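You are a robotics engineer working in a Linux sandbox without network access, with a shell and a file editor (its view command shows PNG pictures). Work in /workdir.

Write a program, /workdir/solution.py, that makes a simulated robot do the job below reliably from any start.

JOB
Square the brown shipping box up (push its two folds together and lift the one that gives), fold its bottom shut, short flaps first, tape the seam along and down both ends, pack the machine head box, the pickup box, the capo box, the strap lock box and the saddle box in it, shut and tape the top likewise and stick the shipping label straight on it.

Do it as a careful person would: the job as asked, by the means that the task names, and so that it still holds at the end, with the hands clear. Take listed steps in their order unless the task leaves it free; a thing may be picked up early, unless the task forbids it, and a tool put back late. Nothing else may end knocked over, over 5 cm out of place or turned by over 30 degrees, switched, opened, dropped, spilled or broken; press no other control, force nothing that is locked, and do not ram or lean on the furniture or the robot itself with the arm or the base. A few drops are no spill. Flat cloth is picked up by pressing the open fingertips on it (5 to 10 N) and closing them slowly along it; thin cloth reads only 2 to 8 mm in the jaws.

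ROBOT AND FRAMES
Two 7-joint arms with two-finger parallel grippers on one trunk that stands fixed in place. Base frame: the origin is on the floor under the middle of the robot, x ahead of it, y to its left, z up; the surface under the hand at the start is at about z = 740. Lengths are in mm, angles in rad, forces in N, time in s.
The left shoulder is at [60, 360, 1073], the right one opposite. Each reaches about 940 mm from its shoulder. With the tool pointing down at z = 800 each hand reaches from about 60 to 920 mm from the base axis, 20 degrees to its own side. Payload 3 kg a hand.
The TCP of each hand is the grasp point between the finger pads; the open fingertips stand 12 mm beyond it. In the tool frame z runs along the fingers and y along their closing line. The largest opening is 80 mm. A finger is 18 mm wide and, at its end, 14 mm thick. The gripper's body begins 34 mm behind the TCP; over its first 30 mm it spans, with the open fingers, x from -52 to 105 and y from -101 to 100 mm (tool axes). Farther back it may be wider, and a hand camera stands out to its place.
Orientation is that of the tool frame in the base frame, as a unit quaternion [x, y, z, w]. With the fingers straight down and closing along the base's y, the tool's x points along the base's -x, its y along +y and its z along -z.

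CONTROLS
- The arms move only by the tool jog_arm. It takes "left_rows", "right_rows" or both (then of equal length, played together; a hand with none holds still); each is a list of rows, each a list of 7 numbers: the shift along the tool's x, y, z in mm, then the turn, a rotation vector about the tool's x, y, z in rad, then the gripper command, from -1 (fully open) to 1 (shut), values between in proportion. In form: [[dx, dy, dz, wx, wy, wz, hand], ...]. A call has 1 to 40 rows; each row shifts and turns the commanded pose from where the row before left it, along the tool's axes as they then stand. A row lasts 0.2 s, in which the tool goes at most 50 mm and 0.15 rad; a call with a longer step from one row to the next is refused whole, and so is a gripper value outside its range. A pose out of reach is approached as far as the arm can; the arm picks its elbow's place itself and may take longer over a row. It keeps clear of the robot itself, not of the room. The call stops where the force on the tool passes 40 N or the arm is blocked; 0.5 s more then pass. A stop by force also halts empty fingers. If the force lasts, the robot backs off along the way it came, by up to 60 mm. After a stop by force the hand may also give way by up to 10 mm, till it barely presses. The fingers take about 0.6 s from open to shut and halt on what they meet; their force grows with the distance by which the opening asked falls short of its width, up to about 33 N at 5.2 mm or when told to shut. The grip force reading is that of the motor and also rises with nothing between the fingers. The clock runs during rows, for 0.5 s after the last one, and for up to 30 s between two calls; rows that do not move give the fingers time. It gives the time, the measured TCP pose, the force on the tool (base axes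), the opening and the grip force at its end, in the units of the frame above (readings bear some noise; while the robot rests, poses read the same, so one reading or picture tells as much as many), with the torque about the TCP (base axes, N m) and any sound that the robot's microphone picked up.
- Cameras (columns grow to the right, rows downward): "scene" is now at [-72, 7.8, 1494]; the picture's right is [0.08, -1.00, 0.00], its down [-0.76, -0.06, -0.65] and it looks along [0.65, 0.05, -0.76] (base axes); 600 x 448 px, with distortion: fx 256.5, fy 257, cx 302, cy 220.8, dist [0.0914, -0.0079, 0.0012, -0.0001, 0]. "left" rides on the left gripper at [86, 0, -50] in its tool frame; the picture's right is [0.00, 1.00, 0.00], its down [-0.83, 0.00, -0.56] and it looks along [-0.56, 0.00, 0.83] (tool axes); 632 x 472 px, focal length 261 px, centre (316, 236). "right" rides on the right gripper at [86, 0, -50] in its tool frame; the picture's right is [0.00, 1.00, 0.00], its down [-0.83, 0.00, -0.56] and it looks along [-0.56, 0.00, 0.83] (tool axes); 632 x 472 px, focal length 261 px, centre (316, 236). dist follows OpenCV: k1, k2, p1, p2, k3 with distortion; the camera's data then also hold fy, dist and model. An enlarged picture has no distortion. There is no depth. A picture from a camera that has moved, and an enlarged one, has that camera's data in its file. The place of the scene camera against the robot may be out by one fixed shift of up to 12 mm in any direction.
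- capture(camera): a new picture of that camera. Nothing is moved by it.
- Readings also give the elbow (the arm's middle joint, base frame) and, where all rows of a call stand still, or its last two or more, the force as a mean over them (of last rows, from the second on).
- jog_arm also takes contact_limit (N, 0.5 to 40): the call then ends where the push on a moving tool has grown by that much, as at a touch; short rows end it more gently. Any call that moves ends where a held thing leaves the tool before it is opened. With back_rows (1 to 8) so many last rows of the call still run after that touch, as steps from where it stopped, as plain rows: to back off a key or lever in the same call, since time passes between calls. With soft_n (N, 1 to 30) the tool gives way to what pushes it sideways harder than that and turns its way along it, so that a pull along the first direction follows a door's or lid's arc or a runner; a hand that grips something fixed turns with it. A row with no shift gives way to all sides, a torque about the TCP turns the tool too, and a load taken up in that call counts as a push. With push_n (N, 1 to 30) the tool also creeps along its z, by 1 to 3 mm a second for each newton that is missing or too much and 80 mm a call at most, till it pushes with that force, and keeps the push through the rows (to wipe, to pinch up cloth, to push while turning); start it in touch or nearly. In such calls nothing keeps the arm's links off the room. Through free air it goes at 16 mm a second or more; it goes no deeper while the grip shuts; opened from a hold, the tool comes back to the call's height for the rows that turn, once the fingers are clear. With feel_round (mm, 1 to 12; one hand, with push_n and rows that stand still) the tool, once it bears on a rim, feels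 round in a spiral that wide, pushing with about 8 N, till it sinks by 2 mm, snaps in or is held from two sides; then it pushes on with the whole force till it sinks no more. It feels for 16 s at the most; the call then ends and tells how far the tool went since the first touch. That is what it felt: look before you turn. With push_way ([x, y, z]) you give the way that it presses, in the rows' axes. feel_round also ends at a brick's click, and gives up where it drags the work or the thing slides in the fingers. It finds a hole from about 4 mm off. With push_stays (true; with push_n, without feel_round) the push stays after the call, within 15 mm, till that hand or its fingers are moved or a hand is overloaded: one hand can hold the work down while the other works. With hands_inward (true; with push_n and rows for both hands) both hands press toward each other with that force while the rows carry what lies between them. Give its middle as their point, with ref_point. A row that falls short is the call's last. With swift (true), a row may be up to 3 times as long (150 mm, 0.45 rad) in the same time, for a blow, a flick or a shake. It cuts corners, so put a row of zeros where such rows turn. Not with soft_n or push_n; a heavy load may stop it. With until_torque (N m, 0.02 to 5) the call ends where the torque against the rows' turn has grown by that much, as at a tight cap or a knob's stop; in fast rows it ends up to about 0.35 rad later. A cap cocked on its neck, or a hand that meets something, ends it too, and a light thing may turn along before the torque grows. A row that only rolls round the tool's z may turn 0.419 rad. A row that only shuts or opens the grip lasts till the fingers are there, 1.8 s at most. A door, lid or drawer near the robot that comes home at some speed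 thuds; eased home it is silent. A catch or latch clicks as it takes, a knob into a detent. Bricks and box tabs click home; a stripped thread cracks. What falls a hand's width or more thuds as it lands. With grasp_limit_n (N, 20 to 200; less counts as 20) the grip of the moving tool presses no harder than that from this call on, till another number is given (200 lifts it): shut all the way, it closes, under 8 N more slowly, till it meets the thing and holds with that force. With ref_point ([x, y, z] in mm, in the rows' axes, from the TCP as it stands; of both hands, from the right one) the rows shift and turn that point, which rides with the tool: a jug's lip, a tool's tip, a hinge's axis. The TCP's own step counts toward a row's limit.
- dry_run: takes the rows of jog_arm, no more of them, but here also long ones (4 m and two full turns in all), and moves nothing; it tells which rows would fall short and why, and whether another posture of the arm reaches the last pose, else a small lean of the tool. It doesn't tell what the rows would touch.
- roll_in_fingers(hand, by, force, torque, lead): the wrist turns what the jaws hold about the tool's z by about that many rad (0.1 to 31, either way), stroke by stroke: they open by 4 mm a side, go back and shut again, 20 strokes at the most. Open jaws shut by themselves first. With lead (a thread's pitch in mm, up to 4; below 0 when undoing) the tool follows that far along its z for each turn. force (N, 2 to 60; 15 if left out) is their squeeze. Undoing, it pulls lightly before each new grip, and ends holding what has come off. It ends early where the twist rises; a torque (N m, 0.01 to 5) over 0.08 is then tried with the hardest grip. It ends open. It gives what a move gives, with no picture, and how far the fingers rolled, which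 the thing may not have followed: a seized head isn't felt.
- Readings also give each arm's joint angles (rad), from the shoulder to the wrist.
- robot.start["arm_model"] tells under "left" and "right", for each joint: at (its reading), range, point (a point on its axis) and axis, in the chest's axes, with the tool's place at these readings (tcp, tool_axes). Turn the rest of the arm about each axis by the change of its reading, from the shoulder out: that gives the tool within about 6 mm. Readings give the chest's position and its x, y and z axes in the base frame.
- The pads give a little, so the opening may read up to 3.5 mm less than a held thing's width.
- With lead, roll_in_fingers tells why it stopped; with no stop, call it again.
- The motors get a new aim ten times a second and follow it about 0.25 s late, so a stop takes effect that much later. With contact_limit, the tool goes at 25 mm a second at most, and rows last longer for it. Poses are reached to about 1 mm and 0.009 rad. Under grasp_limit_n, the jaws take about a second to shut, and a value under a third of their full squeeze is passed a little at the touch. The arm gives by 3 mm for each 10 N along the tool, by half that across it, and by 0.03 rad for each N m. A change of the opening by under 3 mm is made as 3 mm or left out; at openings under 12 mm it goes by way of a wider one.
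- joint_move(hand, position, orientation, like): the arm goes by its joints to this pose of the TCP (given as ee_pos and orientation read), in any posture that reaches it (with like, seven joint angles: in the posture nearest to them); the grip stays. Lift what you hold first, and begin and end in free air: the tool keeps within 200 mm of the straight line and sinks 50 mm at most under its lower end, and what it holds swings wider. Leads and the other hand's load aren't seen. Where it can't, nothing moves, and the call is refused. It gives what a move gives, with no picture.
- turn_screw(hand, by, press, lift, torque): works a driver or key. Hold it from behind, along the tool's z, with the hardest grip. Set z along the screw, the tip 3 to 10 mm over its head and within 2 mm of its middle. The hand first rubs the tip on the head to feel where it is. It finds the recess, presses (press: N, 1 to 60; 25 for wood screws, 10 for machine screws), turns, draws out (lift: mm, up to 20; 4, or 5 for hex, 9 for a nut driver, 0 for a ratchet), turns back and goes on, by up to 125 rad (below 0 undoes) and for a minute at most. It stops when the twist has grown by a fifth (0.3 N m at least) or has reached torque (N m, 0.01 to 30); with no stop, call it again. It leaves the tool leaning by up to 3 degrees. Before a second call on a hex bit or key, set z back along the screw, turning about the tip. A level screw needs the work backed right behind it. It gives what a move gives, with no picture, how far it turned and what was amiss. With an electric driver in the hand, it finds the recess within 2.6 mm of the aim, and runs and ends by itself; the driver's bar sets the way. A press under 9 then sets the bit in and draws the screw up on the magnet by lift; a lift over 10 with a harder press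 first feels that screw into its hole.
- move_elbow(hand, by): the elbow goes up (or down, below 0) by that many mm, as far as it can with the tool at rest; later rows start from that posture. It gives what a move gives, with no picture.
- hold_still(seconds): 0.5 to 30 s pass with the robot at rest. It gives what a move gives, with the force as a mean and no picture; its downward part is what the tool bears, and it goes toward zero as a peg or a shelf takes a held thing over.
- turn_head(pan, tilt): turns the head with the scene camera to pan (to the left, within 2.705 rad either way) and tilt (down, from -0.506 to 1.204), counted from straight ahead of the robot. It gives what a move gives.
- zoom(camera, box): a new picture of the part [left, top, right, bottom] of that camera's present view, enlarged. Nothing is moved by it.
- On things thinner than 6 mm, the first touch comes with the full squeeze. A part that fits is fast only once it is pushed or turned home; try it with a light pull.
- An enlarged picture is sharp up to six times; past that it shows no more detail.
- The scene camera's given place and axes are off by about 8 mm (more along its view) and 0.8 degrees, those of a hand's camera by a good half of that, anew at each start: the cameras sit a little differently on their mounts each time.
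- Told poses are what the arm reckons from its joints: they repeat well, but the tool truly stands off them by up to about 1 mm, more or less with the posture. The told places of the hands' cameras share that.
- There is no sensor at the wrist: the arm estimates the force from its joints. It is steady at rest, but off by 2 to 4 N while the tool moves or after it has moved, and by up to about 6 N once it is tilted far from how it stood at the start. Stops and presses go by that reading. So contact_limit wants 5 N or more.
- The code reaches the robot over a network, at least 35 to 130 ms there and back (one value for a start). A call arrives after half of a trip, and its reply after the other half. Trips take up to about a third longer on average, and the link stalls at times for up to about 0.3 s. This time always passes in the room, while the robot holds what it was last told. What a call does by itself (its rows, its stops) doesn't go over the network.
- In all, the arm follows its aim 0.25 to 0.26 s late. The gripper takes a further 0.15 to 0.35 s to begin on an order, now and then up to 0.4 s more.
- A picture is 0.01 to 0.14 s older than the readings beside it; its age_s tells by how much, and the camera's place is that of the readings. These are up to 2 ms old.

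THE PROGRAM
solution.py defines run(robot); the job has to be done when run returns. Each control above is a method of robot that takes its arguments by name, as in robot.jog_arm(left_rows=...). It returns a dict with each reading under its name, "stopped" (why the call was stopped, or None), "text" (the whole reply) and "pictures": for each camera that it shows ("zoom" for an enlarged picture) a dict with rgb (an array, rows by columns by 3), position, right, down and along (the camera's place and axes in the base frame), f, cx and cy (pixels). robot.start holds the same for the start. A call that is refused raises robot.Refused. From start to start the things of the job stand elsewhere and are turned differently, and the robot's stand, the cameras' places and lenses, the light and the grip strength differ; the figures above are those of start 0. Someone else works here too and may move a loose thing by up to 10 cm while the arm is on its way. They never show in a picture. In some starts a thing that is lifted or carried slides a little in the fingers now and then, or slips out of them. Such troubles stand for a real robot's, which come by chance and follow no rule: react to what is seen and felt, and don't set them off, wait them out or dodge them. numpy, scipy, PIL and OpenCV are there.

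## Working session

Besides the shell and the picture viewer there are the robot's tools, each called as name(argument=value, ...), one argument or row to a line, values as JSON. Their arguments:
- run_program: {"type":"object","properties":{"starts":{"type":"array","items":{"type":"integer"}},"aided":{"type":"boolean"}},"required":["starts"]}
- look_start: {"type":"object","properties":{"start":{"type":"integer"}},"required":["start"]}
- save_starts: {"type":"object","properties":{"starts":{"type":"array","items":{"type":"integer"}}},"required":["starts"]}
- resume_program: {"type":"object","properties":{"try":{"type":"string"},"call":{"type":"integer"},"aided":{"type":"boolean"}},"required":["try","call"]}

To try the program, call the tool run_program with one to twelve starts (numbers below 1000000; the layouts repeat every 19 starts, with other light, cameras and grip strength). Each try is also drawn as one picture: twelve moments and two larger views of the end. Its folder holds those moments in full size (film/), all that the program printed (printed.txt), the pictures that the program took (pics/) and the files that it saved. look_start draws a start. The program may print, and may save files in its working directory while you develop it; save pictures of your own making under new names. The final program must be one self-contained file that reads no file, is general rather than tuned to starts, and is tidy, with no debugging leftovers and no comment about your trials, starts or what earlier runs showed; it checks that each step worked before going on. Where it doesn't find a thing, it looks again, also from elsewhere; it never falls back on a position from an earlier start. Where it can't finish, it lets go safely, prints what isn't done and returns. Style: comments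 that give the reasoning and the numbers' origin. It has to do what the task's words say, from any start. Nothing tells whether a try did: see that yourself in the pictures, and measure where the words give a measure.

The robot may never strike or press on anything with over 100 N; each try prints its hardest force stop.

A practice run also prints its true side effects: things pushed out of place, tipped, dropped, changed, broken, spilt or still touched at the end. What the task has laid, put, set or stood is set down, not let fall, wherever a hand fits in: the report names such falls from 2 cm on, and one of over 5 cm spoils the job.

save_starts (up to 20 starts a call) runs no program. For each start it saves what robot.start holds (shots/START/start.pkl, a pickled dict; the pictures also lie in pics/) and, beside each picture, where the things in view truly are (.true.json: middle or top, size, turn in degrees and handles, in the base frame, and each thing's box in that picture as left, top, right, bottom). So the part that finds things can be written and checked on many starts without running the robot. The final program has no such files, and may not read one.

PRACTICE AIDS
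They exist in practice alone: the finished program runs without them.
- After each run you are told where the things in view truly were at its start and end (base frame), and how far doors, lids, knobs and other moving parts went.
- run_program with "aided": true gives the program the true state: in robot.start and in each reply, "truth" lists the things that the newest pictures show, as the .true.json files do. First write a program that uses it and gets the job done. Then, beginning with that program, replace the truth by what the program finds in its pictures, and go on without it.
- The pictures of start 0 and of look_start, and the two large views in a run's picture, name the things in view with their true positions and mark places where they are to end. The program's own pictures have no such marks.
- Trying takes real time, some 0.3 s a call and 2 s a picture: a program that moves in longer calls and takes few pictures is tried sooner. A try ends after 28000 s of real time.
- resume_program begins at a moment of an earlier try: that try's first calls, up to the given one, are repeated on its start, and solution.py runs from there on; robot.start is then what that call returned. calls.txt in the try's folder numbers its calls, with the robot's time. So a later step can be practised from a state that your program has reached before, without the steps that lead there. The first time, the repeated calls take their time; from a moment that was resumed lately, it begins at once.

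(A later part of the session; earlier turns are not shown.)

```bash
cd /workdir; cat src/f_moves.py
```

```text
# ---------------------------------------------------------------- the hands' paths
# Each function gives a plan in the frame of the thing that is worked on. Its first phase is where
# the hands wait in free air while the thing is looked at once more.

TIP_EDGE = np.array([-FINGER_HALF_WIDTH, 0, TIP])   # the fingertips' edge on the side away from the camera
END, SIDE = HALF_LONG + BOARD, HALF_SHORT + BOARD    # the outer faces of the carton's walls


def both(pairs):
    return {"left": [pair[0] for pair in pairs], "right": [pair[1] for pair in pairs]}


def squaring(offset):
    """Pushes the flat carton's folds together and lifts the right one; offset is along the folds.

    The left fingers lean outwards so that their fold cannot climb, the right ones inwards so that
    theirs does. The pushes are overlaps: the arms give, and 15 mm in all make the 17 N that open it.
    """
    def pair(shear, left_push, right_push, up=0.0, shift=0.0):
        lean = np.interp(shear, [40, 90], [10, 40])
        # As the left wall rises it meets the corners of the left hand's block, and the carton shifts.
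        gap = max(0, BOARD * sin(shear - 6) - 0.5,
                  *((x * sin(shear) - z * cos(shear) + BOARD) / sin(shear) for x, z in ((36.8, 61), (32.9, 98))))
        shift = max(shift, gap)
        fold = (np.array([shift + 2 * HALF_LONG - right_push, offset, BOARD + up]) + 2 * HALF_SHORT * slope(shear)
                + BOARD * max(sin(lean), cos(shear - 90 - lean)) * slope(lean))
        return (tool_at((shift - gap + left_push, offset, 3.4 + up), frame(-slope(96), -X), TIP_EDGE),
                tool_at(fold, frame(-slope(90 + lean), slope(lean)), TIP_EDGE - 7 * Z))

    start = [(2, -2), (2, 0), (2, 2), (2, 4), (3, 4), (4, 4), (5, 4), (6, 4), (6, 6), (6, 8), (6, 9), (6, 9)]
    rise = [(a, np.interp(a, [6, 20, 45], [9, 3, 1.5])) for a in [*range(8, 20, 2), *range(20, 102, 3)]]
    # While the right finger bears down on it, the carton cannot slide back: it does so as it gets flat.
    back = [pair(a, 0, np.interp(a, [35, 45, 101], [-8, -1, -2]), shift=np.interp(a, [36, 65], [0, 42]))
            for a in range(96, 34, -4)]
    return [both([pair(2, -6, -6, 110)]), both([pair(2, -6, -6, 45)]), both([pair(2, -6, -6)]),
            both([pair(a, push, push) for a, push in start + rise]),
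            both(back + [(shifted(back[-1][0], 120 * Z), shifted(back[-1][1], 60 * Z + 20 * X))])]


def standing_up(shear, pitch, yaw, side):
    """Takes the lying carton by its upper long flap and stands it on its top flaps, where it lay.

    The hand is pitched where its body, 100 to either side, would otherwise meet the bench.
    """
    high = BOARD + 2 * HALF_SHORT * sin(shear)
    start = np.array([HALF_LONG + 2 * HALF_SHORT * cos(shear), -WALL / 2, high])
    end = np.array([HALF_LONG + 2 * HALF_SHORT * cos(shear), HALF_SHORT * sin(shear), BOTTOM_RIM + 0.5])
    # 20 mm deep on the flap, and towards the carton's centre of mass.
    grip = (np.array([-58 * cos(shear), 20 - FLAP, BOARD / 2]), rot(Z, yaw) @ frame(Y, side * X))

    def held(crease, angle):
        return compose((crease, rot(X, -angle)), grip)

    turned = []
    for angle in steps(pitch, 90, 12):
        share = (angle - pitch) / (90 - pitch)
        crease = start + (end - start) * share
        crease[2] = BOTTOM_RIM * sin(angle) + high * cos(angle) + 10   # the lowest edge just clears the bench
        turned.append(held(crease, angle))
    grasp, stood = held(start - 0.6 * pitch * Z, pitch), held(end, 90)
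    before = shifted(grasp, -55 * rot(Z, yaw) @ Y)
    return [{"right": poses} for poses in ([before], [grasp], turned, [stood], [shifted(stood, 70 * Z)])]


def overbending(rim, shear, beyond, goal, sides):
    """Holds the standing carton by both short flaps, racks it past square and sets it down square.

    The creases spring back by about half of what they were bent, so only that makes them rest square.
    """
    def pair(pose, angle, up):
        along = rot(Z, angle) @ X
        return [compose(pose, (end * (HALF_LONG * X + BOARD / 2 * np.cross(along, Z))
                               + (rim - BOARD + FLAP - 22 + up) * Z, frame(-Z, end * side * along)))
                for end, side in zip((-1, 1), sides)]

    racked = [pair(ORIGIN, angle, 6) for angle in steps(shear, beyond, 20)]
    racked += [pair(between(ORIGIN, goal, share), beyond + (90 - beyond) * share, 6) for share in steps(0, 1, 0.25)]
    return [both([pair(ORIGIN, shear, 90)]), both([pair(ORIGIN, shear, 0)]), both(racked),
            both([pair(goal, 90, 0)]), both([pair(goal, 90, 70)])]


def on_flap(crease, out, angle, along, off=BOARD):
    """A point of a flap folded in by angle: along from its crease, and off its inner face."""
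    return crease + along * (cos(angle) * Z - sin(angle) * out) + off * (cos(angle) * out + sin(angle) * Z)


def end_grip(rim, angle, side, back=0.0):
    """The right hand on the end of the near long flap, its fingers along the crease."""
    crease = np.array([HALF_LONG - 13, -HALF_SHORT, rim])
    way = on_flap(0, -Y, angle, 1, 0)
    R = frame(-cos(15) * X - sin(15) * way, side * way)
    return on_flap(crease, -Y, angle, 55, BOARD / 2) - back * R[:, 2], R


def folding_short(rim, side):
    """Folds both short flaps, then the near long one over them.

    The carton is too light to stand against a crease, so one hand always holds it: the left grips its
    flap while the right folds the other, whose body then stands before the long flaps' ends as a stop.
    The left flap is first bent a little way in: between the long flaps it keeps the walls from racking.
    """
    left_crease, right_crease = (np.array([end * HALF_LONG, 0, rim - BOARD]) for end in (-1, 1))
    # At this lean the left hand fits between the upright long flaps and leaves the near one room to fold.
    leaning = frame(-sin(24) * Y - cos(24) * Z, -Y)

    def left(x, height):
        return tool_at((x, 4, rim + height), leaning, TIP_EDGE)

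    def hook(angle):   # with the inner face of one open finger
        x, _, z = on_flap(left_crease, -X, angle, 72)
        return left(x + 40, z - rim)

    def push(angle, off=BOARD):   # at most 32 in from the crease, or the hand's body meets the long flaps
        R = frame(-slope(20), side * Z)
        point = on_flap(right_crease, X, angle, min(65, 32 / max(sin(angle), 0.1)), off)
        return tool_at(point, R, [-side * FINGER_HALF_WIDTH * np.sign(angle - 20.1), 0, TIP])

    held = left(-HALF_LONG - BOARD / 2, 52)
    return [{"left": [shifted(held, 98 * Z)], "right": [push(0, 60)]},
            {"left": [held], "right": [push(0, 12)]},
            {"left": [compose((left_crease, rot(Y, angle)), shifted(held, -left_crease)) for angle in steps(0, 26, 6)]},
            {"right": [push(angle) for angle in steps(0, 92, 6)]},
            {"left": [hook(angle) for angle in steps(8, 48, 8)] + [left(-2, 20), left(0, -3)]},
            {"right": [shifted(push(92), 12 * Z), shifted(push(92), 30 * Z + 75 * X), end_grip(rim, 0, side, 55)]},
            {"right": [end_grip(rim, 0, side)]},
            {"right": [end_grip(rim, angle, side) for angle in steps(0, 58, 8)]},
            {"left": [left(0, 140)]}]


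def holder(rim, x, y, height, outward=-X, lean=30):
    """The left hand's open fingers on the shut flaps; it leans outward, away from the other hand."""
    R = frame(-sin(lean) * outward - cos(lean) * Z, outward)
    return tool_at((x, y, rim + BOARD + height), R, TIP_EDGE * [-1, 1, 1])


def folding_long(rim, side):
    """Hooks the far long flap while the right hand holds the near one, then presses both flat.

    The pads bear little twist, so this is done close to the holding hand. Left alone, the flaps
    spring back to about 50 degrees.
    """
    def at(y, height):
        return holder(rim, 56, y, height, lean=15)

    def hook(angle, off=BOARD, up=0.0):
        _, y, z = on_flap(np.array([0, HALF_SHORT, -BOARD]), Y, angle, 75, off)
        return at(y - 40, z + up)

    return [{"left": [hook(0, 16, 50)], "right": [end_grip(rim, 58, side)]}, {"left": [hook(0, 16)]},
            {"left": [hook(angle) for angle in steps(0, 46, 8)] + [at(0, 26)]},
            {"right": [end_grip(rim, 58, side, 55)]},
            {"left": [at(0, -6)]}, {"left": [at(0, 90)]}]


def holding(rim):
    """Holds both long flaps down near the end where the taping finishes; the camera hangs beyond them.

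    The arm gives by 0.4 mm for each N, so the hand bears down with about 22 N.
    """
    return [{"left": [holder(rim, -66, 0, height)]} for height in (90, -9)]


def holding_aside(rim, x, lean):
    """Once the tape has caught both flaps, the left hand holds the carton from the far side of the gun's way."""
    return [{"left": [pose]} for pose in (holder(rim, x, 100, 60, Y, lean), holder(rim, x, 66, 10, Y, lean),
                                          holder(rim, x, 66, -7, Y, lean))]


# The hand on the gun's handle. The pads alone cannot bear the gun's nose; at this pitch the handle's
# end comes to lie under the hand's block.
GUN_GRIP = (np.array([-188.5, 33.0, -4.0]), rot(Y, -26) @ frame(-Z, X))
GUN_BALLS = ((0, 0, 0, 30), (-105.5, 59, 0, 62), (-46, 25, 0, 38), (-236, 33, 0, 20), (-281, 33, 0, 20))
HANDLE_WIDTH = 22.0


WALL_GIVE, TOP_GIVE = 7.0, 4.0   # how far arm and grip give when the roller presses on a wall and on the top


def taping(rim, grip, felt):
    """Runs the gun up the carton's right end, along the seam and down its left end, and cuts the tape.

    felt shifts the gun's path to where touch has found the carton. The roller goes round the edges with
    a few mm to spare, as it would jam on the boards' steps. rake is the nose's lead over the handle.
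    """
    high = rim + BOARD

    def gun(point, rake, part=np.zeros(3)):
        return compose(tool_at(point + felt, rot(Y, rake) @ np.column_stack([-Z, X, -Y]), part), grip)

    def edge(end, angle, out, rake):
        return gun(np.array([end * END, 0, high]) + (ROLLER + out) * slope(angle), rake)

    def wall(end, down, out, rake):
        return gun(np.array([end * (END + ROLLER + out), 0, high - down]), rake)

    def seam(x, out, rake):
        return gun(np.array([x, 0, high + ROLLER + out]), rake)

    def cut(rake, out):
        return gun(np.array([-END - out, 0, high - 43]), rake, BLADE)

    return [{"right": [wall(1, 62, 40, 20)]},
            {"right": [wall(1, 62, 6, 20)]},
            {"right": [wall(1, 5, -WALL_GIVE, 20), edge(1, 20, -3, 17), edge(1, 45, 2, 12), edge(1, 70, 4, 8),
                       edge(1, 90, 4, 5), seam(END - 14, 4, -4)]},
            {"right": [seam(END - 60, -TOP_GIVE, -4)]},
            {"right": [seam(0, -TOP_GIVE, -20), seam(15 - END, -TOP_GIVE, -35)]},
            {"right": [seam(4 - END, -TOP_GIVE, -40), edge(-1, 110, 0, -42), edge(-1, 135, 2, -45),
                       edge(-1, 160, 2, -48), wall(-1, 5, 0, -50), wall(-1, 11, -WALL_GIVE, -50),
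                       wall(-1, 68, -WALL_GIVE, -50)]},
            {"right": [cut(rake, -3) for rake in (-42, -35)]},
            {"right": [cut(-35, 50)]}]


def fetching_gun(grip):
    return [{"right": [shifted(grip, up * Z)]} for up in (130, 40, 0, 140)]


def flipping(yaw):
    """Clamps the carton's long walls between the open fingertips and turns it end over end.

    The hands close at yaw to the carton, where both arms reach, and it swings into line between them.
    The fingertips only have friction within 8 degrees of square to the wall. They clamp as near the open
    end as the hands' cameras allow, so that the wrists are still clear of the bench when it is over.
    """
    low, high = 109.0, BOTTOM_RIM + BOARD
    askew = (SIDE + 56 * abs(sin(yaw))) / cos(yaw) - SIDE   # the open fingertips reach 56 to either side

    def pair(angle, gap, up):
        roll, pitch = rot(Y, angle), 7 * cos(angle) * abs(cos(angle))
        centre = (END * sin(angle) + max(low * cos(angle), (low - high) * cos(angle)) + up) * Z
        return [compose(spot((0, 0, 0), yaw),
                        tool_at(centre + out * (SIDE + gap + FINGER_HALF_WIDTH * abs(sin(pitch))),
                                roll @ frame(-cos(pitch) * out - sin(pitch) * Z, -Z), TIP * Z)) for out in (Y, -Y)]

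    return [both([pair(0, askew + 22, 70)]), both([pair(0, askew + 10, 0)]), both([pair(0, -5, 0)]),
            both([pair(angle, -5, 10) for angle in steps(0, 180, 8)]), both([pair(180, -5, -1)]),
            both([pair(180, 10, -1), pair(180, 22, 50)])]


def goods_grip(name, side, pitch=0.0):
    """The hand across a small box's width, at most 45 from the end that will face the carton's wall.

    The TCP is level with its top: only so shallow a grip keeps the wrist above the carton's flaps.
    """
    length, _, height, _ = GOODS[name]
    return (np.array([side * min(0, 45 - length / 2), 0, height - abs(pitch) / 8]),
            rot(Y, pitch) @ frame(-Z, side * X))


def picking(hand, grip, yaw=0.0):
    """Comes down on a small box, or sets it down. At a yaw, the box swings into line as the jaws shut."""
    p, R = grip[0], rot(Z, yaw) @ grip[1]
    return [{hand: [(p + by, R)]} for by in (70 * Z - 40 * R[:, 2], 30 * Z, 0 * Z, 60 * Z)]


def stowing(name, hand, end, floor, side, lean):
    """Lowers a small box into the carton: onto the pile in the middle, or towards one end (end = +-1).

    The hand only fits in with its body along the seam, and then has 11 mm of play that way, and more as
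    it leans. So it leans to set a box down off the middle, leans the other way to get the shut fingers
    behind it, and shoves it to the end by opening them.
    """
    _, width, height, _ = GOODS[name]

    def at(lean, z, x=None):
        x = np.sign(lean) * 11 + 0.75 * lean if x is None else x
        return np.array([x, -28 * side, z]), frame(-slope(90 + lean), side * Y)

    down = floor + height * cos(lean) + width / 2 * sin(lean)
    above = TOP_RIM + FLAP + height + 20
    phases = [[at(end * lean, z)] for z in (above, down + 12, down - 5)]
    if end:
        over, low, back = floor + height + TIP + 12, floor + height - 2, -end * (22 - lean)
        phases += [[at(end * lean, over), at(0, over), at(back, over)],
                   [at(back, low + 4), at(0, low, -end * 11)], [at(0, low, end * 5)]]
    return [{hand: poses} for poses in phases + [[at(0, above)]]]


def fingertips(point, pitch, way=X, side=1):
    """The hand pointing along way, pitched down, with its fingers one over the other."""
    return tool_at(point, frame(cos(pitch) * way - sin(pitch) * Z, side * np.cross(Z, way)), TIP * Z)


def peeling(side):
    """Pinches the label's free end and peels it up and forward off the feeder.

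    At 60 degrees the hand's body clears the bench. The jaws shut where the end comes to be
    as it bends up about the feeder's edge.
    """
    edge = (STRIP - LABEL_HALF[0]) * X
    under, pinch = fingertips(edge - 14 * X, 60, side=side), fingertips(edge + 13 * slope(120), 60, side=side)
    off = [fingertips(edge + peeled * X + (peeled + 14) * slope(180 - angle), 60, side=side)
           for peeled, angle in ((5, 55), (30, 55), (60, 60), (90, 60))]
    return [{"right": poses} for poses in ([shifted(under, 70 * Z - 40 * X)], [shifted(under, -40 * X), under],
                                           [pinch], off + [shifted(off[-1], 60 * Z)])]


def laying(way, side):
    """Sets the hanging label's far edge on the carton and lowers it strip by strip, drawing back along -way."""
    top = (TOP_RIM + BOARD + 0.4) * Z

    def held(angles, pitch, up=0.0):
        bend = top + LABEL_HALF[0] * way + up * Z - sum(STRIP * (cos(a) * way - sin(a) * Z) for a in angles)
        return fingertips(bend - 13 * (cos(pitch) * way - sin(pitch) * Z), pitch, way, side)

    hanging = (56, 59, 60)
    laid = [held(hanging, 50), held((52, 42, 30), 55), held((45, 25, 0), 60), held((30, 0, 0), 62), held((14, 0, 0), 65)]
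    away = [shifted(laid[-1], by) for by in (-8 * way - 3 * Z, -35 * way + 3 * Z, -45 * way + 70 * Z)]
    return [{"right": poses} for poses in ([held(hanging, 50, 70)], [held(hanging, 50, 8)], laid, away)]


def dabbing(way, side):
    """Presses each strip of the label down with the open fingertips."""
    def at(strip, up):
        return tool_at(strip * STRIP * way + (TOP_RIM + BOARD + up) * Z, frame(-Z, side * way), TIP * Z)

    dabs = [at(strip, up) for strip in (1.5, 0.5, -0.5, -1.5) for up in (8, -3, -3, 8)]
    return [{"right": [at(1.5, 70)]}, {"right": dabs[:1]}, {"right": dabs}, {"right": [at(-1.5, 70)]}]
```

```bash
cd /workdir; cat src/g_job.py
```

```text
# ---------------------------------------------------------------- the job

# Both arms reach the carton's ends and the gun's whole run only near this place, and with the seam
# about at the heading that best_heading gives. The clamp that turns it over needs a flatter one.
BEST_PLACE = np.array([515.0, 45.0, TABLE])
FLIP_HEADINGS = (-34, -38, -30, -26, -22)
HOLDS = ((0, 40), (-40, 40), (40, 40), (0, 30), (0, 55))   # where, and at what lean, the carton is held aside


def best_heading(point):
    return -46 - 0.09 * (point[0] - BEST_PLACE[0])


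def grid(middle, reach):
    """Points on the bench round a middle, 20 apart."""
    return [middle + [x, y, 0] for x in steps(-reach, reach, 20) for y in steps(-reach, reach, 20)]


def folding(rim, side):
    """The short flaps' plan, with the right hand's way out after the long ones."""
    return folding_short(rim, side) + [{"right": [end_grip(rim, 58, side, 55)]}]


def taping_held(rim, grip, felt, hold):
    phases = taping(rim, grip, felt)
    return phases[:4] + holding_aside(rim, *hold) + phases[4:]


class Job:
    """The steps of the job. Each looks again just before it touches, and checks what it has done."""

    def __init__(self, robot):
        self.rig = Rig(robot)
        self.sight = Sight(self.rig)
        self.things = self.rig.room.things
        self.shear = 2.0

    def where(self, name):
        return self.things[name][0]

    def expect(self, name, pose=None, solids=None):
        """Notes what a step should have made of a thing; the next look starts from that."""
        self.things[name] = (pose or self.where(name), solids or self.things[name][1])

    def carry(self, hand, grip=None, balls=()):
        """Tells the planner what a hand holds: balls in the frame in which the tool's pose is grip."""
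        self.rig.planner.arms[hand].load = [(*local(grip, ball[:3]), ball[3]) for ball in balls]

    def approach(self, name, plan, keys, jaws, **terms):
        """Brings the hands before a thing for the best of the plans plan(*key), and looks at it from there.

        If the thing has been moved meanwhile, this starts over. Returns the key and the phases.
        """
        for _ in range(4):
            before = self.where(name)
            key = self.rig.ready({key: within(before, plan(*key)) for key in keys}, jaws, [name], **terms)
            self.sight.look(name)
            shift, turn = apart(before, self.where(name))
            if shift < 15 and turn < 6:
                return key, within(self.where(name), plan(*key))
        raise Failed(f"the {name} does not stay in its place")

    def reserve_at(self, pose, rim):
        """The least that the arms would have to spare in shutting the carton there, and in turning it over."""
        rig, saved = self.rig, dict(self.things)

        def best(plans, jaws):
            return rig.select({k: within(pose, plan) for k, plan in enumerate(plans)}, jaws, [CARTON])[0]

        self.expect(CARTON, pose, standing_carton(rim))
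        reserve = best([folding(rim, side) for side in (-1, 1)], {"left": 50, "right": 0})
        self.expect(CARTON, pose, standing_carton(rim, upper=SHUT))
        if reserve > -1 and rim == BOTTOM_RIM:
            reserve = min(reserve, best([flipping(goal - heading(pose[1][:, 0])) for goal in FLIP_HEADINGS],
                                        {"left": 80, "right": 80}))
        if reserve > -1:
            del self.things[TAPE_GUN]
            self.carry("right", GUN_GRIP, GUN_BALLS)
            reserve = min(reserve, best([taping_held(rim, GUN_GRIP, np.zeros(3), hold) for hold in HOLDS],
                                        {"left": 80, "right": HANDLE_WIDTH}))
            self.carry("right")
        self.things.update(saved)
        return reserve

    def work_place(self, rim):
        """A free place for the carton at which the arms can shut it."""
        ranked = []
        for point in grid(BEST_PLACE, 120):
            for turn in (0, -5, 5):
                pose = spot(point, best_heading(point) + turn)
                space = self.rig.room.space(pose, (END, SIDE), [CARTON])
                if space > 25:   # the carton's corners sweep that much when it is turned; a hand wants 80
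                    ranked.append((np.linalg.norm(point - BEST_PLACE) + 3 * abs(turn) + max(0, 80 - space), pose))
        best = (-1, None)
        for _, pose in sorted(ranked, key=lambda r: r[0])[:40]:
            best = max(best, (self.reserve_at(pose, rim), pose), key=lambda b: b[0])
            if best[0] > 0.2:
                break
        if best[1] is None:
            raise Failed("there is no free place at which the arms can shut the carton")
        return best[1]

    # ---- the carton

    def open_carton(self):
        rig = self.rig
        _, (over, near, down, push, away) = self.approach(
            CARTON, squaring, [(0,), (-25,), (25,)], {"left": 40, "right": 10})
        rig.move(chain([over, near]))
        rig.move(down, contact_limit=12)
        rig.move(push)
        rig.move(away)
        self.shear = self.sight.look(CARTON, lying_carton, 30.0)
        if self.shear < 15:
            raise Failed(f"the carton's walls only opened by {self.shear:.0f} degrees")

    def stand_bottom_up(self):
        rig = self.rig
        keys = [(pitch, yaw, side) for pitch in (20, 30) for yaw, side in ((0, 1), (0, -1), (20, 1), (-20, -1))]
        _, (before, grasp, turned, stood, away) = self.approach(
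            CARTON, lambda *key: standing_up(self.shear, *key), keys, {"right": 60})
        rig.move(chain([before, grasp]), step=25)
        if not rig.take({"right": BOARD}):
            raise Failed("the flap is not in the fingers")
        rig.move(turned, step=20, turn=0.08)
        rig.move(stood, step=5)
        rig.grip({"right": 30})
        rig.move(away)
        self.expect(CARTON, compose(self.where(CARTON), spot((HALF_LONG + HALF_SHORT * cos(self.shear), 0, 0))))
        self.shear = self.sight.look(CARTON, lambda shear: standing_carton(BOTTOM_RIM, shear), self.shear)

    def set_square(self, rim, beyond):
        rig, work = self.rig, self.work_place(rim)
        _, (over, down, racked, stood, away) = self.approach(
            CARTON, lambda *sides: overbending(rim, self.shear, beyond, compose(inverse(self.where(CARTON)), work), sides),
            [(1, 1), (1, -1), (-1, 1), (-1, -1)], {"left": 50, "right": 50})
        rig.move(chain([over, down]), step=25)
        if not rig.take({"left": BOARD, "right": BOARD}):
            raise Failed("the short flaps are not in the fingers")
        rig.move(racked, step=20, turn=0.1)
        rig.move(stood)
        rig.grip({"left": 40, "right": 40})
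        rig.move(away)
        self.expect(CARTON, work)
        self.shear = self.sight.look(CARTON, lambda shear: standing_carton(rim, shear), 90.0)

    def fold_flaps(self, rim):
        """Folds the upper end's flaps, the short ones first."""
        rig = self.rig
        (side,), (over, down, bend, push, hook, across, inward, roll, lift, _) = self.approach(
            CARTON, lambda side: folding(rim, side), [(-1,), (1,)], {"left": 50, "right": 0})
        rig.move(chain([over, down]), step=25)
        if not rig.take({"left": BOARD}):
            raise Failed("the short flap is not in the fingers")
        rig.move(bend, step=8, turn=0.06)
        rig.move(push, step=8)
        rig.grip({"left": 80})
        rig.move(hook, step=10)
        rig.move(across, step=25, jaws={"right": 40})
        rig.move(inward, step=15)
        if not rig.take({"right": BOARD}):
            raise Failed("the long flap is not in the fingers")
        rig.move(roll, step=10, turn=0.06)
        rig.move(lift, step=25)
        self.expect(CARTON, solids=standing_carton(rim, upper=(85, 0)))
        phases = within(self.where(CARTON), folding_long(rim, side))
        rig.ready({0: phases}, {}, [CARTON], stay=["right"])
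        _, down, hook, leave, flat, away = phases
        rig.move(down, step=20)
        rig.move(hook, step=8)
        rig.grip({"right": 12})
        rig.move(leave, step=15)
        rig.move(flat, step=8)
        rig.move(away, step=20)
        self.expect(CARTON, solids=standing_carton(rim, upper=AJAR))

    def turn_over(self):
        rig = self.rig
        now = heading(self.where(CARTON)[1][:, 0])
        (yaw,), (over, near, clamp, turned, down, away) = self.approach(
            CARTON, flipping, [(goal - now,) for goal in FLIP_HEADINGS], {"left": 80, "right": 80})
        rig.move(chain([over, near]), step=20)
        rig.move(clamp, step=4)
        rig.move(turned, step=20, turn=0.1)
        rig.move(down, step=5)
        rig.move(away, step=10)
        self.expect(CARTON, compose(self.where(CARTON), spot((0, 0, 0), yaw)), standing_carton(TOP_RIM))
        self.shear = 90.0
        self.sight.look(CARTON)

    # ---- the tape

    def take_gun(self):
        rig = self.rig
        _, (over, near, down, lift) = self.approach(TAPE_GUN, lambda: fetching_gun(GUN_GRIP), [()], {"right": 50})
        rig.move(chain([over, near]))
        rig.move(down, contact_limit=12)
        if not rig.take({"right": HANDLE_WIDTH}):
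            raise Failed("the tape gun is not in the fingers")
        self.gun_place = self.things.pop(TAPE_GUN)[0]
        self.carry("right", GUN_GRIP, GUN_BALLS)
        rig.move(lift, step=20)

    def put_gun_back(self, grip):
        rig = self.rig
        over, near, down, lift = phases = within(self.gun_place, fetching_gun(grip))
        rig.ready({0: phases}, {})
        rig.move(near, step=25)
        rig.move(down, step=8)
        rig.grip({"right": 50})
        self.carry("right")
        self.things[TAPE_GUN] = (self.gun_place, GUN)
        rig.move(lift)

    def tape_seam(self, rim):
        rig = self.rig
        self.take_gun()
        felt = np.zeros(3)
        hold, _ = self.approach(CARTON, lambda *hold: taping_held(rim, GUN_GRIP, felt, hold), HOLDS, {})
        grip = self.sight.held(TAPE_GUN, "right", GUN, GUN_GRIP)
        before, *start = taping(rim, grip, felt)[:4]
        over, down = holding(rim)
        _, (over, down, *_) = self.approach(CARTON, lambda: [{**over, **before}, down, *start], [()], {"left": 80},
                                            stay=["right"])
        carton = self.where(CARTON)

        def go(phase, step):
            rig.move(within(carton, taping(rim, grip, felt))[phase], step=step, turn=0.08)

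        def feel(way, force, expected):
            felt[:] += (rig.press("right", carton[1] @ way, force, expected + 10) - expected) * way

        rig.move(chain([over, down]), step=12)
        self.expect(CARTON, solids=standing_carton(rim, upper=SHUT))
        go(1, 10)
        feel(-X, 4.5, 6 + WALL_GIVE)
        go(2, 5)
        feel(-Z, 10, 4 + TOP_GIVE)
        go(3, 6)
        rig.move({"left": [shifted(rig.aim["left"], 55 * Z)]}, step=25)
        plans = {key: within(carton, taping_held(rim, grip, felt, key))[4:] for key in (hold, *HOLDS)}
        for phases in plans.values():
            phases[0]["right"] = [rig.aim["right"]]
        over, near, down, *_ = plans[rig.ready(plans, {}, [CARTON], stay=["right"])]
        rig.move(chain([near, down]), step=15)
        go(4, 10)
        go(5, 4)
        go(6, 4)
        go(7, 8)
        rig.move({"left": over["left"]})
        self.put_gun_back(grip)

    # ---- the goods

    def pick(self, name):
        """Takes a small box up, with the hand upright if it can be. Returns the hand, its grip and its pitch."""
        rig, (length, width, height, _) = self.rig, GOODS[name]
        keys = [(hand, side, pitch, yaw) for pitch in (0, 15, -15, 30, -30, 45, -45) for yaw in (0, 22, -22)
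                for hand in HANDS for side in (1, -1)]
        (hand, side, pitch, yaw), (over, near, down, lift) = self.approach(
            name, lambda hand, side, pitch, yaw: picking(hand, goods_grip(name, side, pitch), yaw), keys,
            {hand: min(80, width + 30) for hand in HANDS})
        rig.move(chain([over, near]))
        rig.move(down, contact_limit=8)
        if not rig.take({hand: width}, 20):
            raise Failed(f"the {name} is not in the fingers")
        del self.things[name]
        grip = goods_grip(name, side, pitch)
        self.carry(hand, grip, [(x, 0, height / 2, 32) for x in (25 - length / 2, 0, length / 2 - 25)])
        rig.move(lift, step=25)
        return hand, grip, pitch

    def set_down(self, name, hand, grip):
        """Puts the held box at a free place where the hand can take it upright."""
        rig, (length, width, _, _) = self.rig, GOODS[name]
        now = compose(rig.aim[hand], inverse(grip))
        handy = np.array([550, 300 if hand == "left" else -100, TABLE])
        places = [spot(point, heading(now[1][:, 0]) + turn) for point in grid(handy, 200) for turn in (0, 45, -45)]
        places = sorted(places, key=lambda pose: np.linalg.norm(pose[0] - handy) / 4
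                        - min(100, rig.room.space(pose, (length / 2, width / 2), [])))[:60]
        upright = picking(hand, goods_grip(name, np.sign(grip[1][0, 0])))
        key = rig.ready({k: within(pose, picking(hand, grip) + upright[:3]) for k, pose in enumerate(places)}, {})
        _, near, down, lift = within(places[key], picking(hand, grip))
        rig.move(near, step=25)
        rig.move(down, step=4, contact_limit=6, may_stop=True)
        rig.grip({hand: width + 20})
        self.carry(hand)
        rig.move(lift, step=25)
        self.things[name] = (places[key], goods_solids(name))

    def pack(self, name, end, floor):
        rig, width = self.rig, GOODS[name][1]
        hand, grip, pitch = self.pick(name)
        if pitch:   # only an upright hand fits into the carton
            self.set_down(name, hand, grip)
            hand, grip, pitch = self.pick(name)
        keys = [(side, lean) for lean in ((11, 6, 16) if end else (0,)) for side in (1, -1)]
        _, (over, near, down, *shove, away) = self.approach(
            CARTON, lambda *key: stowing(name, hand, end, floor, *key), keys, {})
        rig.move(chain([over, near]), step=15)
        rig.move(down, step=4, contact_limit=5, may_stop=True)
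        rig.grip({hand: width + 10})
        self.carry(hand)
        if end:
            rig.move(shove[0], step=15)
            rig.grip({hand: 0})
            rig.move(shove[1], step=6)
            rig.grip({hand: 80})
            rig.move(shove[2], step=6)
            rig.grip({hand: 50})
        rig.move(away, step=25)

    # ---- the label

    def stick_label(self):
        rig = self.rig
        _, (over, under, pinch, peel) = self.approach(SHIPPING_LABEL, peeling, [(1,), (-1,)], {"right": 40})
        rig.move(chain([over, under]), step=20)
        rig.move(pinch, step=4, jaws={"right": 20})
        rig.grip({"right": 0})
        rig.move(peel, step=5)
        self.expect(SHIPPING_LABEL, solids=LABEL[1:])
        self.carry("right", ORIGIN, [(0, 0, 60, 55), (0, 0, 95, 50)])
        keys = [(yaw, side) for yaw in (0, 180, 90, -90) for side in (1, -1)]
        (yaw, _), (over, near, laid, away) = self.approach(
            CARTON, lambda yaw, side: laying(rot(Z, yaw) @ X, side), keys, {})
        rig.move(chain([over, near]), step=15)
        rig.move(laid, step=4, turn=0.05)
        rig.grip({"right": 20})
        self.carry("right")
        rig.move(away, step=6)
        _, (over, near, dabs, away) = self.approach(
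            CARTON, lambda side: dabbing(rot(Z, yaw) @ X, side), [(1,), (-1,)], {"right": 40})
        rig.move(chain([over, near]))
        rig.move(dabs, step=12)
        rig.move(away)

    def steps(self):
        """The job as (what is done, method, arguments)."""
        # The two large boxes go to the carton's ends, on its short flaps; the others are piled up between them.
        packing, pile = [], BOARD
        for name, end in zip(GOODS, (-1, 1, 0, 0, 0)):
            packing.append((f"pack the {name}", self.pack, name, end, 2 * BOARD if end else pile))
            pile += 0 if end else GOODS[name][2]
        return [("find the things", self.sight.survey),
                ("open the flat carton", self.open_carton),
                ("stand it bottom up", self.stand_bottom_up),
                ("set it square", self.set_square, BOTTOM_RIM, 134),
                ("fold its bottom shut", self.fold_flaps, BOTTOM_RIM),
                ("tape its bottom", self.tape_seam, BOTTOM_RIM),
                ("turn it over", self.turn_over),
                ("set it back in its place", self.set_square, TOP_RIM, 90),
                *packing,
                ("fold its top shut", self.fold_flaps, TOP_RIM),
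                ("tape its top", self.tape_seam, TOP_RIM),
                ("stick the label on", self.stick_label)]
```

```bash
cd /workdir; cat mk.sh; ls dev; cat dev/harness.py 2>/dev/null || cat dev/truth.py; cat /tmp/tape_base.py; cat /tmp/t.py
```

```text
#!/bin/bash
# ./mk.sh 'python lines' : development build with the harness;  ./mk.sh final : the plain program
cd /workdir
if [ "$1" == final ]; then cat src/*.py > solution.py; else (cat src/*.py dev/world.py dev/truth.py; for a in "$@"; do if [ -f "$a" ]; then cat "$a"; else echo "$a"; fi; done) > solution.py; fi
python3 -m py_compile solution.py; date
fake.py
hand.py
last.sh
layouts.py
looks.py
mont.py
ortho.py
pics.py
study.py
truth.py
world.py

# ---- development: aided harness
import copy, sys
FROM = None      # (run folder, step) to resume from
UNTIL = 99
SAVE = True
TRUTH = {}
def tline():
    out = []
    for n, t in TRUTH.items():
        if n == 'brown shipping box': out.append('BOX %s y%s t%s' % (t['centre'], t['yaw'], t['tilt']))
        elif n.startswith('brown shipping box ') and 'now' in t and 'back wall' not in n and abs(t['now']) > 1.5: out.append(''.join(w[0] for w in n.split()[3:]) + ':%g' % t['now'])
    return ' '.join(sorted(out))
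class Spy:
    def __init__(s, robot, n=0): s.robot = robot; s.start = robot.start; s.Refused = robot.Refused; s.n = n; s.last = robot.start
    def __getattr__(s, name):
        f = getattr(s.robot, name)
        def call(**kw):
            try: r = f(**kw)
            except s.Refused as e:
                s.n += 1; print('   REFUSED', name, str(e)[:200]); raise
            s.n += 1
            for t in r.get('truth', []): TRUTH[t['name']] = t
            if 'left_joint angles' in r:
                s.last = r
                extra = [l for l in r['text'].split('\n') if not (l.split(':')[0] in r and l.startswith(('left', 'right', 'clock', 'chest', 'head', 'stops so far')))]
                if extra: print('   NOTE #%d' % s.n, name, [e[:200] for e in extra])
                if name == 'joint_move':
                    d = np.abs(np.array(r[kw['hand'] + '_joint angles']) - kw['like']).max()
                    if d > 0.1: print('   posture off by %.2f' % d)
            return r
        return call
def plain(x):
    if isinstance(x, Solid): return {'__solid': dict(x.__dict__)}
    if isinstance(x, dict): return {k: plain(v) for k, v in x.items()}
    if isinstance(x, (list, tuple)): return type(x)(plain(v) for v in x)
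    return x
def rich(x):
    if isinstance(x, dict) and '__solid' in x: s = Solid.__new__(Solid); s.__dict__.update(x['__solid']); return s
    if isinstance(x, dict): return {k: rich(v) for k, v in x.items()}
    if isinstance(x, (list, tuple)): return type(x)(rich(v) for v in x)
    return x
def true_carton(pose, shear, lying):
    """(pose, shear) of the carton by the truth, in the frame nearest to the expected one"""
    t = TRUTH.get('brown shipping box'); w = TRUTH.get('brown shipping box left wall', {}).get('now'); b = TRUTH.get('brown shipping box back wall', {}).get('now')
    if w is None and b is not None: w = 180 - b
    if t is None: return None
    if lying: return compose(spot([*t['centre'][:2], TABLE], t['yaw']), spot((-115, 0, 0))), w or shear
    h = heading(pose[1][:, 0]); yaw = h + wrap(t['yaw'] - h, 180); R = rot(Z, yaw)
    s = shear if w is None else min((w, 180 - w), key=lambda a: abs(a - shear) + (0 if a == w else 0.01))
    if w is not None and abs(w - 90) < 15: s = w if (t['centre'][2] > 830) else 180 - w
    c = np.array([*t['centre'][:2], TABLE]); d = R @ (HALF_SHORT * rot(Z, s) @ X + BOARD / 2 * Y)
    return (min((c + d, c - d), key=lambda p: np.linalg.norm(p - pose[0])), R), s
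COUNT = [0]
def record(sight, kind, name, pics, **more):
    g = sight.rig; COUNT[0] += 1
    if not SAVE: return
    pics = {c: dict(p, rgb=cv2.imencode('.png', np.ascontiguousarray(p['rgb']))[1].tobytes()) for c, p in pics.items() if p is not None}
    pickle.dump(plain(dict(kind=kind, name=name, pics=pics, things=dict(sight.things), truth=dict(TRUTH), reply={k: v for k, v in g.reply.items() if k not in ('pictures', 'truth', 'arm_model')}, call=g.robot.n, load={h: g.planner.arms[h].load for h in HANDS}, **more)), open('look_%04d.pkl' % g.robot.n, 'wb'))
def aided_look(s, name, shape=None, value=None, **kw):
    pose, solids = s.things[name]; solids = shape(value) if shape else solids; TRUTH.clear()
    pics = {c: s.picture(c, corners(pose, solids)) for c in ('scene', 'left', 'right')}
    if name == CARTON:
        lying = corners(pose, solids)[:, 2].max() < TABLE + 100 and s.job.shear < 60
        got = true_carton(pose, value or s.job.shear, lying); new = got and got[0]
        if got and shape: value = got[1]; solids = shape(value)
    else: new = true_pose(name, TRUTH)
    record(s, 'look', name, pics, true=new, solids=solids, value=value)
    if new is None: print('   look', name, 'NOT IN TRUTH'); return value
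    if name in GOODS: new = min((new, compose(new, spot((0, 0, 0), 180))), key=lambda p: apart(p, pose)[1])
    print('   look #%d %s moved %s %.1f' % (s.rig.robot.n, name, local(pose, new[0])[:2], wrap(heading(new[1][:, 0]) - heading(pose[1][:, 0]))), tline() if name == CARTON else '')
    s.things[name] = (new, solids); return value
def aided_held(s, name, hand, solids, grip):
    TRUTH.clear(); pose = compose(s.rig.pose(hand), inverse(grip))
    pics = {c: s.picture(c, corners(pose, solids)) for c in ('scene', 'left', 'right')}
    record(s, 'held', name, pics, hand=hand, grip=grip, solids=solids)
    t = TRUTH.get('red tape gun' if name == TAPE_GUN else name)
    if t: print('   held', name, 'centre off', local(pose, t['centre']) - ([-141.5, 50.5, 0] if name == TAPE_GUN else solids[0].pose[0]), [local(pose, h) for h in t.get('handles', [])])
    return grip
def aided_survey(s):
    fill_room(s.rig.room, LAYOUT)
    for h in HANDS: s.rig.park(h)
    record(s, 'survey', None, {'scene': s.rig.robot.capture(camera='scene')['pictures']['scene']})
def aid():
    Sight.look, Sight.held, Sight.survey = aided_look, aided_held, aided_survey
def which_layout(start):
    return min(range(19), key=lambda n: np.linalg.norm(np.array(pickle.load(open('/workdir/shots/%d/start.pkl' % n, 'rb'))['right_ee_pos']) - start['right_ee_pos']))
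_move = Rig.move; TRACE = [True]; PEEK = [False]
def peek(g, tag=''):
    TRUTH.clear(); g.robot.capture(camera='scene'); print('      peek #%d' % g.robot.n, tag, tline())
def traced(g, paths, *a, **k):
    try: return _move(g, paths, *a, **k)
    finally:
        if TRACE[0]:
            fr = sys._getframe(1); tag = fr.f_code.co_name
            while fr.f_code.co_name in ('grip', 'take', 'press', 'go', 'feel', 'ready', '<genexpr>'): fr = fr.f_back
            r = g.reply; src = SOURCE[fr.f_lineno - 1].strip().replace('rig.', '')[:34]
            print('  %4.0f #%d %-34s' % (r['clock'], g.robot.n, src), ' | '.join('%s F%s d%s w%.1f' % (h[0], g.force(h), g.pose(h)[0] - g.aim[h][0], g.opening(h)) for h in HANDS if h in paths or np.linalg.norm(g.force(h)) > 5))
            if PEEK[0] and tag not in ('press', 'grip'): peek(g)
Rig.move = traced
_select = Rig.select
def told(g, plans, *a, **k):
    r = _select(g, plans, *a, **k)
    if sys._getframe(1).f_code.co_name == 'ready': print('   plan', r[1], '%.1f' % r[0])
    return r
Rig.select = told
SOURCE = open('solution.py').read().split('\n') if os.path.exists('solution.py') else []
def state(job):
    g = job.rig
    return plain(dict(n=g.robot.n, things=dict(job.things), wall=g.room.wall, front=g.room.front, aim=g.aim, jaws=g.jaws, load={h: g.planner.arms[h].load for h in HANDS}, layout=LAYOUT,
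                      job={k: v for k, v in job.__dict__.items() if k not in ('rig', 'sight', 'things')}, sight={k: v for k, v in job.sight.__dict__.items() if k not in ('rig', 'things', 'job')},
                      start={k: v for k, v in g.robot.start.items() if k != 'truth'}, reply={k: v for k, v in g.reply.items() if k not in ('pictures', 'truth')}))
def make(robot):
    global LAYOUT
    spy = Spy(robot); first = 0
    if FROM:
        st = rich(pickle.load(open(glob.glob('/workdir/runs/%03d_*/**/step_%02d.pkl' % FROM, recursive=True)[0], 'rb'))); first = FROM[1]; LAYOUT = st['layout']
        spy.start = st['start']; spy.n = st['n']
    else: LAYOUT = which_layout(robot.start)
    job = Job(spy); job.sight.job = job; g = job.rig
    if FROM:
        job.things.update(st['things']); g.room.wall, g.room.front, g.aim, g.jaws, g.reply = st['wall'], st['front'], st['aim'], st['jaws'], st['reply']
        for h in HANDS: g.planner.arms[h].load = st['load'][h]; g.planner.arms[h].opening = g.opening(h)
        job.__dict__.update(st['job']); job.sight.__dict__.update(st['sight'])
        print('resumed at clock', robot.start.get('clock'), 'saved', g.reply['clock'])
    return job, first
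def before(job, i): pass
def run(robot):
    job, first = make(robot); t0 = time.time()
    for i, (what, step, *arguments) in enumerate(job.steps()):
        if i < first: continue
        pickle.dump(state(job), open('step_%02d.pkl' % i, 'wb'))
        if i > UNTIL: break
        print('== step %d at call %d, clock %.0f, real %.0f: %s' % (i, job.rig.robot.n, job.rig.reply['clock'], time.time() - t0, what)); before(job, i)
        try: step(*arguments)
        except (Failed, robot.Refused) as e: print('FAILED', e); break
    peek(job.rig, 'end')
def setup(robot):
    job, first = make(robot); g = job.rig; g.reply = robot.start; TRACE[0] = False
    carton = rich(pickle.load(open('/workdir/runs/057_start6/look_0104.pkl', 'rb')))['true']; job.expect(CARTON, carton, standing_carton(BOTTOM_RIM, upper=SHUT)); del job.things[TAPE_GUN]
    g.aim['left'] = shifted(g.pose('left'), -np.array([0.7, 0.5, 6.2])); g.jaws['left'] = 80; g.jaws['right'] = 0; high = BOTTOM_RIM + BOARD
    nominal = within(carton, taping(BOTTOM_RIM, GUN_GRIP, np.zeros(3)))[4]['right'][-1]
    g.aim['right'] = (g.pose('right')[0] - [-1, -1.2, 1.5], nominal[1]); felt = local(carton, g.aim['right'][0]) - local(carton, nominal[0]); print('felt', felt)
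    def gun(point, rake, part=np.zeros(3)): return compose(carton, compose(tool_at(point + felt, rot(Y, rake) @ np.column_stack([-Z, X, -Y]), part), GUN_GRIP))
    global edge, wall, seam, cut, go, shot
    edge = lambda angle, out, rake: gun(np.array([-END, 0, high]) + (ROLLER + out) * slope(angle), rake)
    wall = lambda down, out, rake: gun(np.array([-(END + ROLLER + out), 0, high - down]), rake)
    seam = lambda x, out, rake: gun(np.array([x, 0, high + ROLLER + out]), rake)
    cut = lambda down, out, rake: gun(np.array([-END - out, 0, high - down]), rake, BLADE)
    def go(tag, *poses, step=4):
        g.move({'right': [*poses, poses[-1]]}, step=step, turn=0.08); G = compose(g.pose('right'), inverse(GUN_GRIP)); E = [-END, 0, high]
        print('%-10s F%s T%s w%.1f roller %s blade %s' % (tag, g.force('right') @ carton[1], np.round(np.array(g.reply['right_torque']) @ carton[1] * 100), g.opening('right'), local(carton, G[0]) - E, local(carton, place(G, BLADE)) - E))
    def shot(cam='scene'): job.sight.picture(cam, place(carton, [-END, 0, high - 30] + CORNERS * 45))
    return job, g
def viewer(job, g):
    carton = job.where(CARTON); g.move({'left': [shifted(g.pose('left'), 40 * Z)]}); g.grip({'left': 0})
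    plans = {(a, l): within(carton, [{'left': [holder(BOTTOM_RIM, -98, 70, h, rot(Z, a) @ Y, l)]} for h in (40, -6)]) for a in (28, 20) for l in (20, 30)}
    job.carry('right', GUN_GRIP, GUN_BALLS)
    k = g.ready(plans, {}, [CARTON], stay=['right']); g.move(plans[k][1], step=10); print(g.force('left'))
def viewer(job, g):
    carton = job.where(CARTON); g.move({'left': [shifted(g.pose('left'), 40 * Z)]}); g.grip({'left': 0})
    plans = {(a, l, x): within(carton, [{'left': [holder(BOTTOM_RIM, x, 74, h, rot(Z, a) @ Y, l)]} for h in (25, -6)]) for a, x in ((25, -98), (15, -105), (25, -80), (5, -105)) for l in (30, 42, 55)}
    g.planner.arms['right'].load = []
    k = g.ready(plans, {}, [CARTON], stay=['right']); g.move(plans[k][1], step=10); print(g.force('left'))
def run(robot):
    job, g = setup(robot); S = lambda: job.sight.picture('left', place(job.where(CARTON), [-END - 15, 0, BOTTOM_RIM - 25] + CORNERS * [30, 20, 45]))
    go('top', seam(4 - END, -4, -40))
    go('corner', *[edge(a, o, r) for a, o, r in ((110, 0, -42), (135, 2, -45), (160, 2, -48))], wall(11, 2, -50)); viewer(job, g); S()
    go('11', wall(11, -7, -50)); S()
    for d in (30, 55): go('wall %d' % d, wall(d, -7, -50)); S()
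    go('tip', cut(30, -3, -42)); S()
    go('tip', cut(30, -3, -35)); S()
    go('tip', cut(30, -3, -25)); S()
    go('off', cut(30, 20, -30)); S()
```

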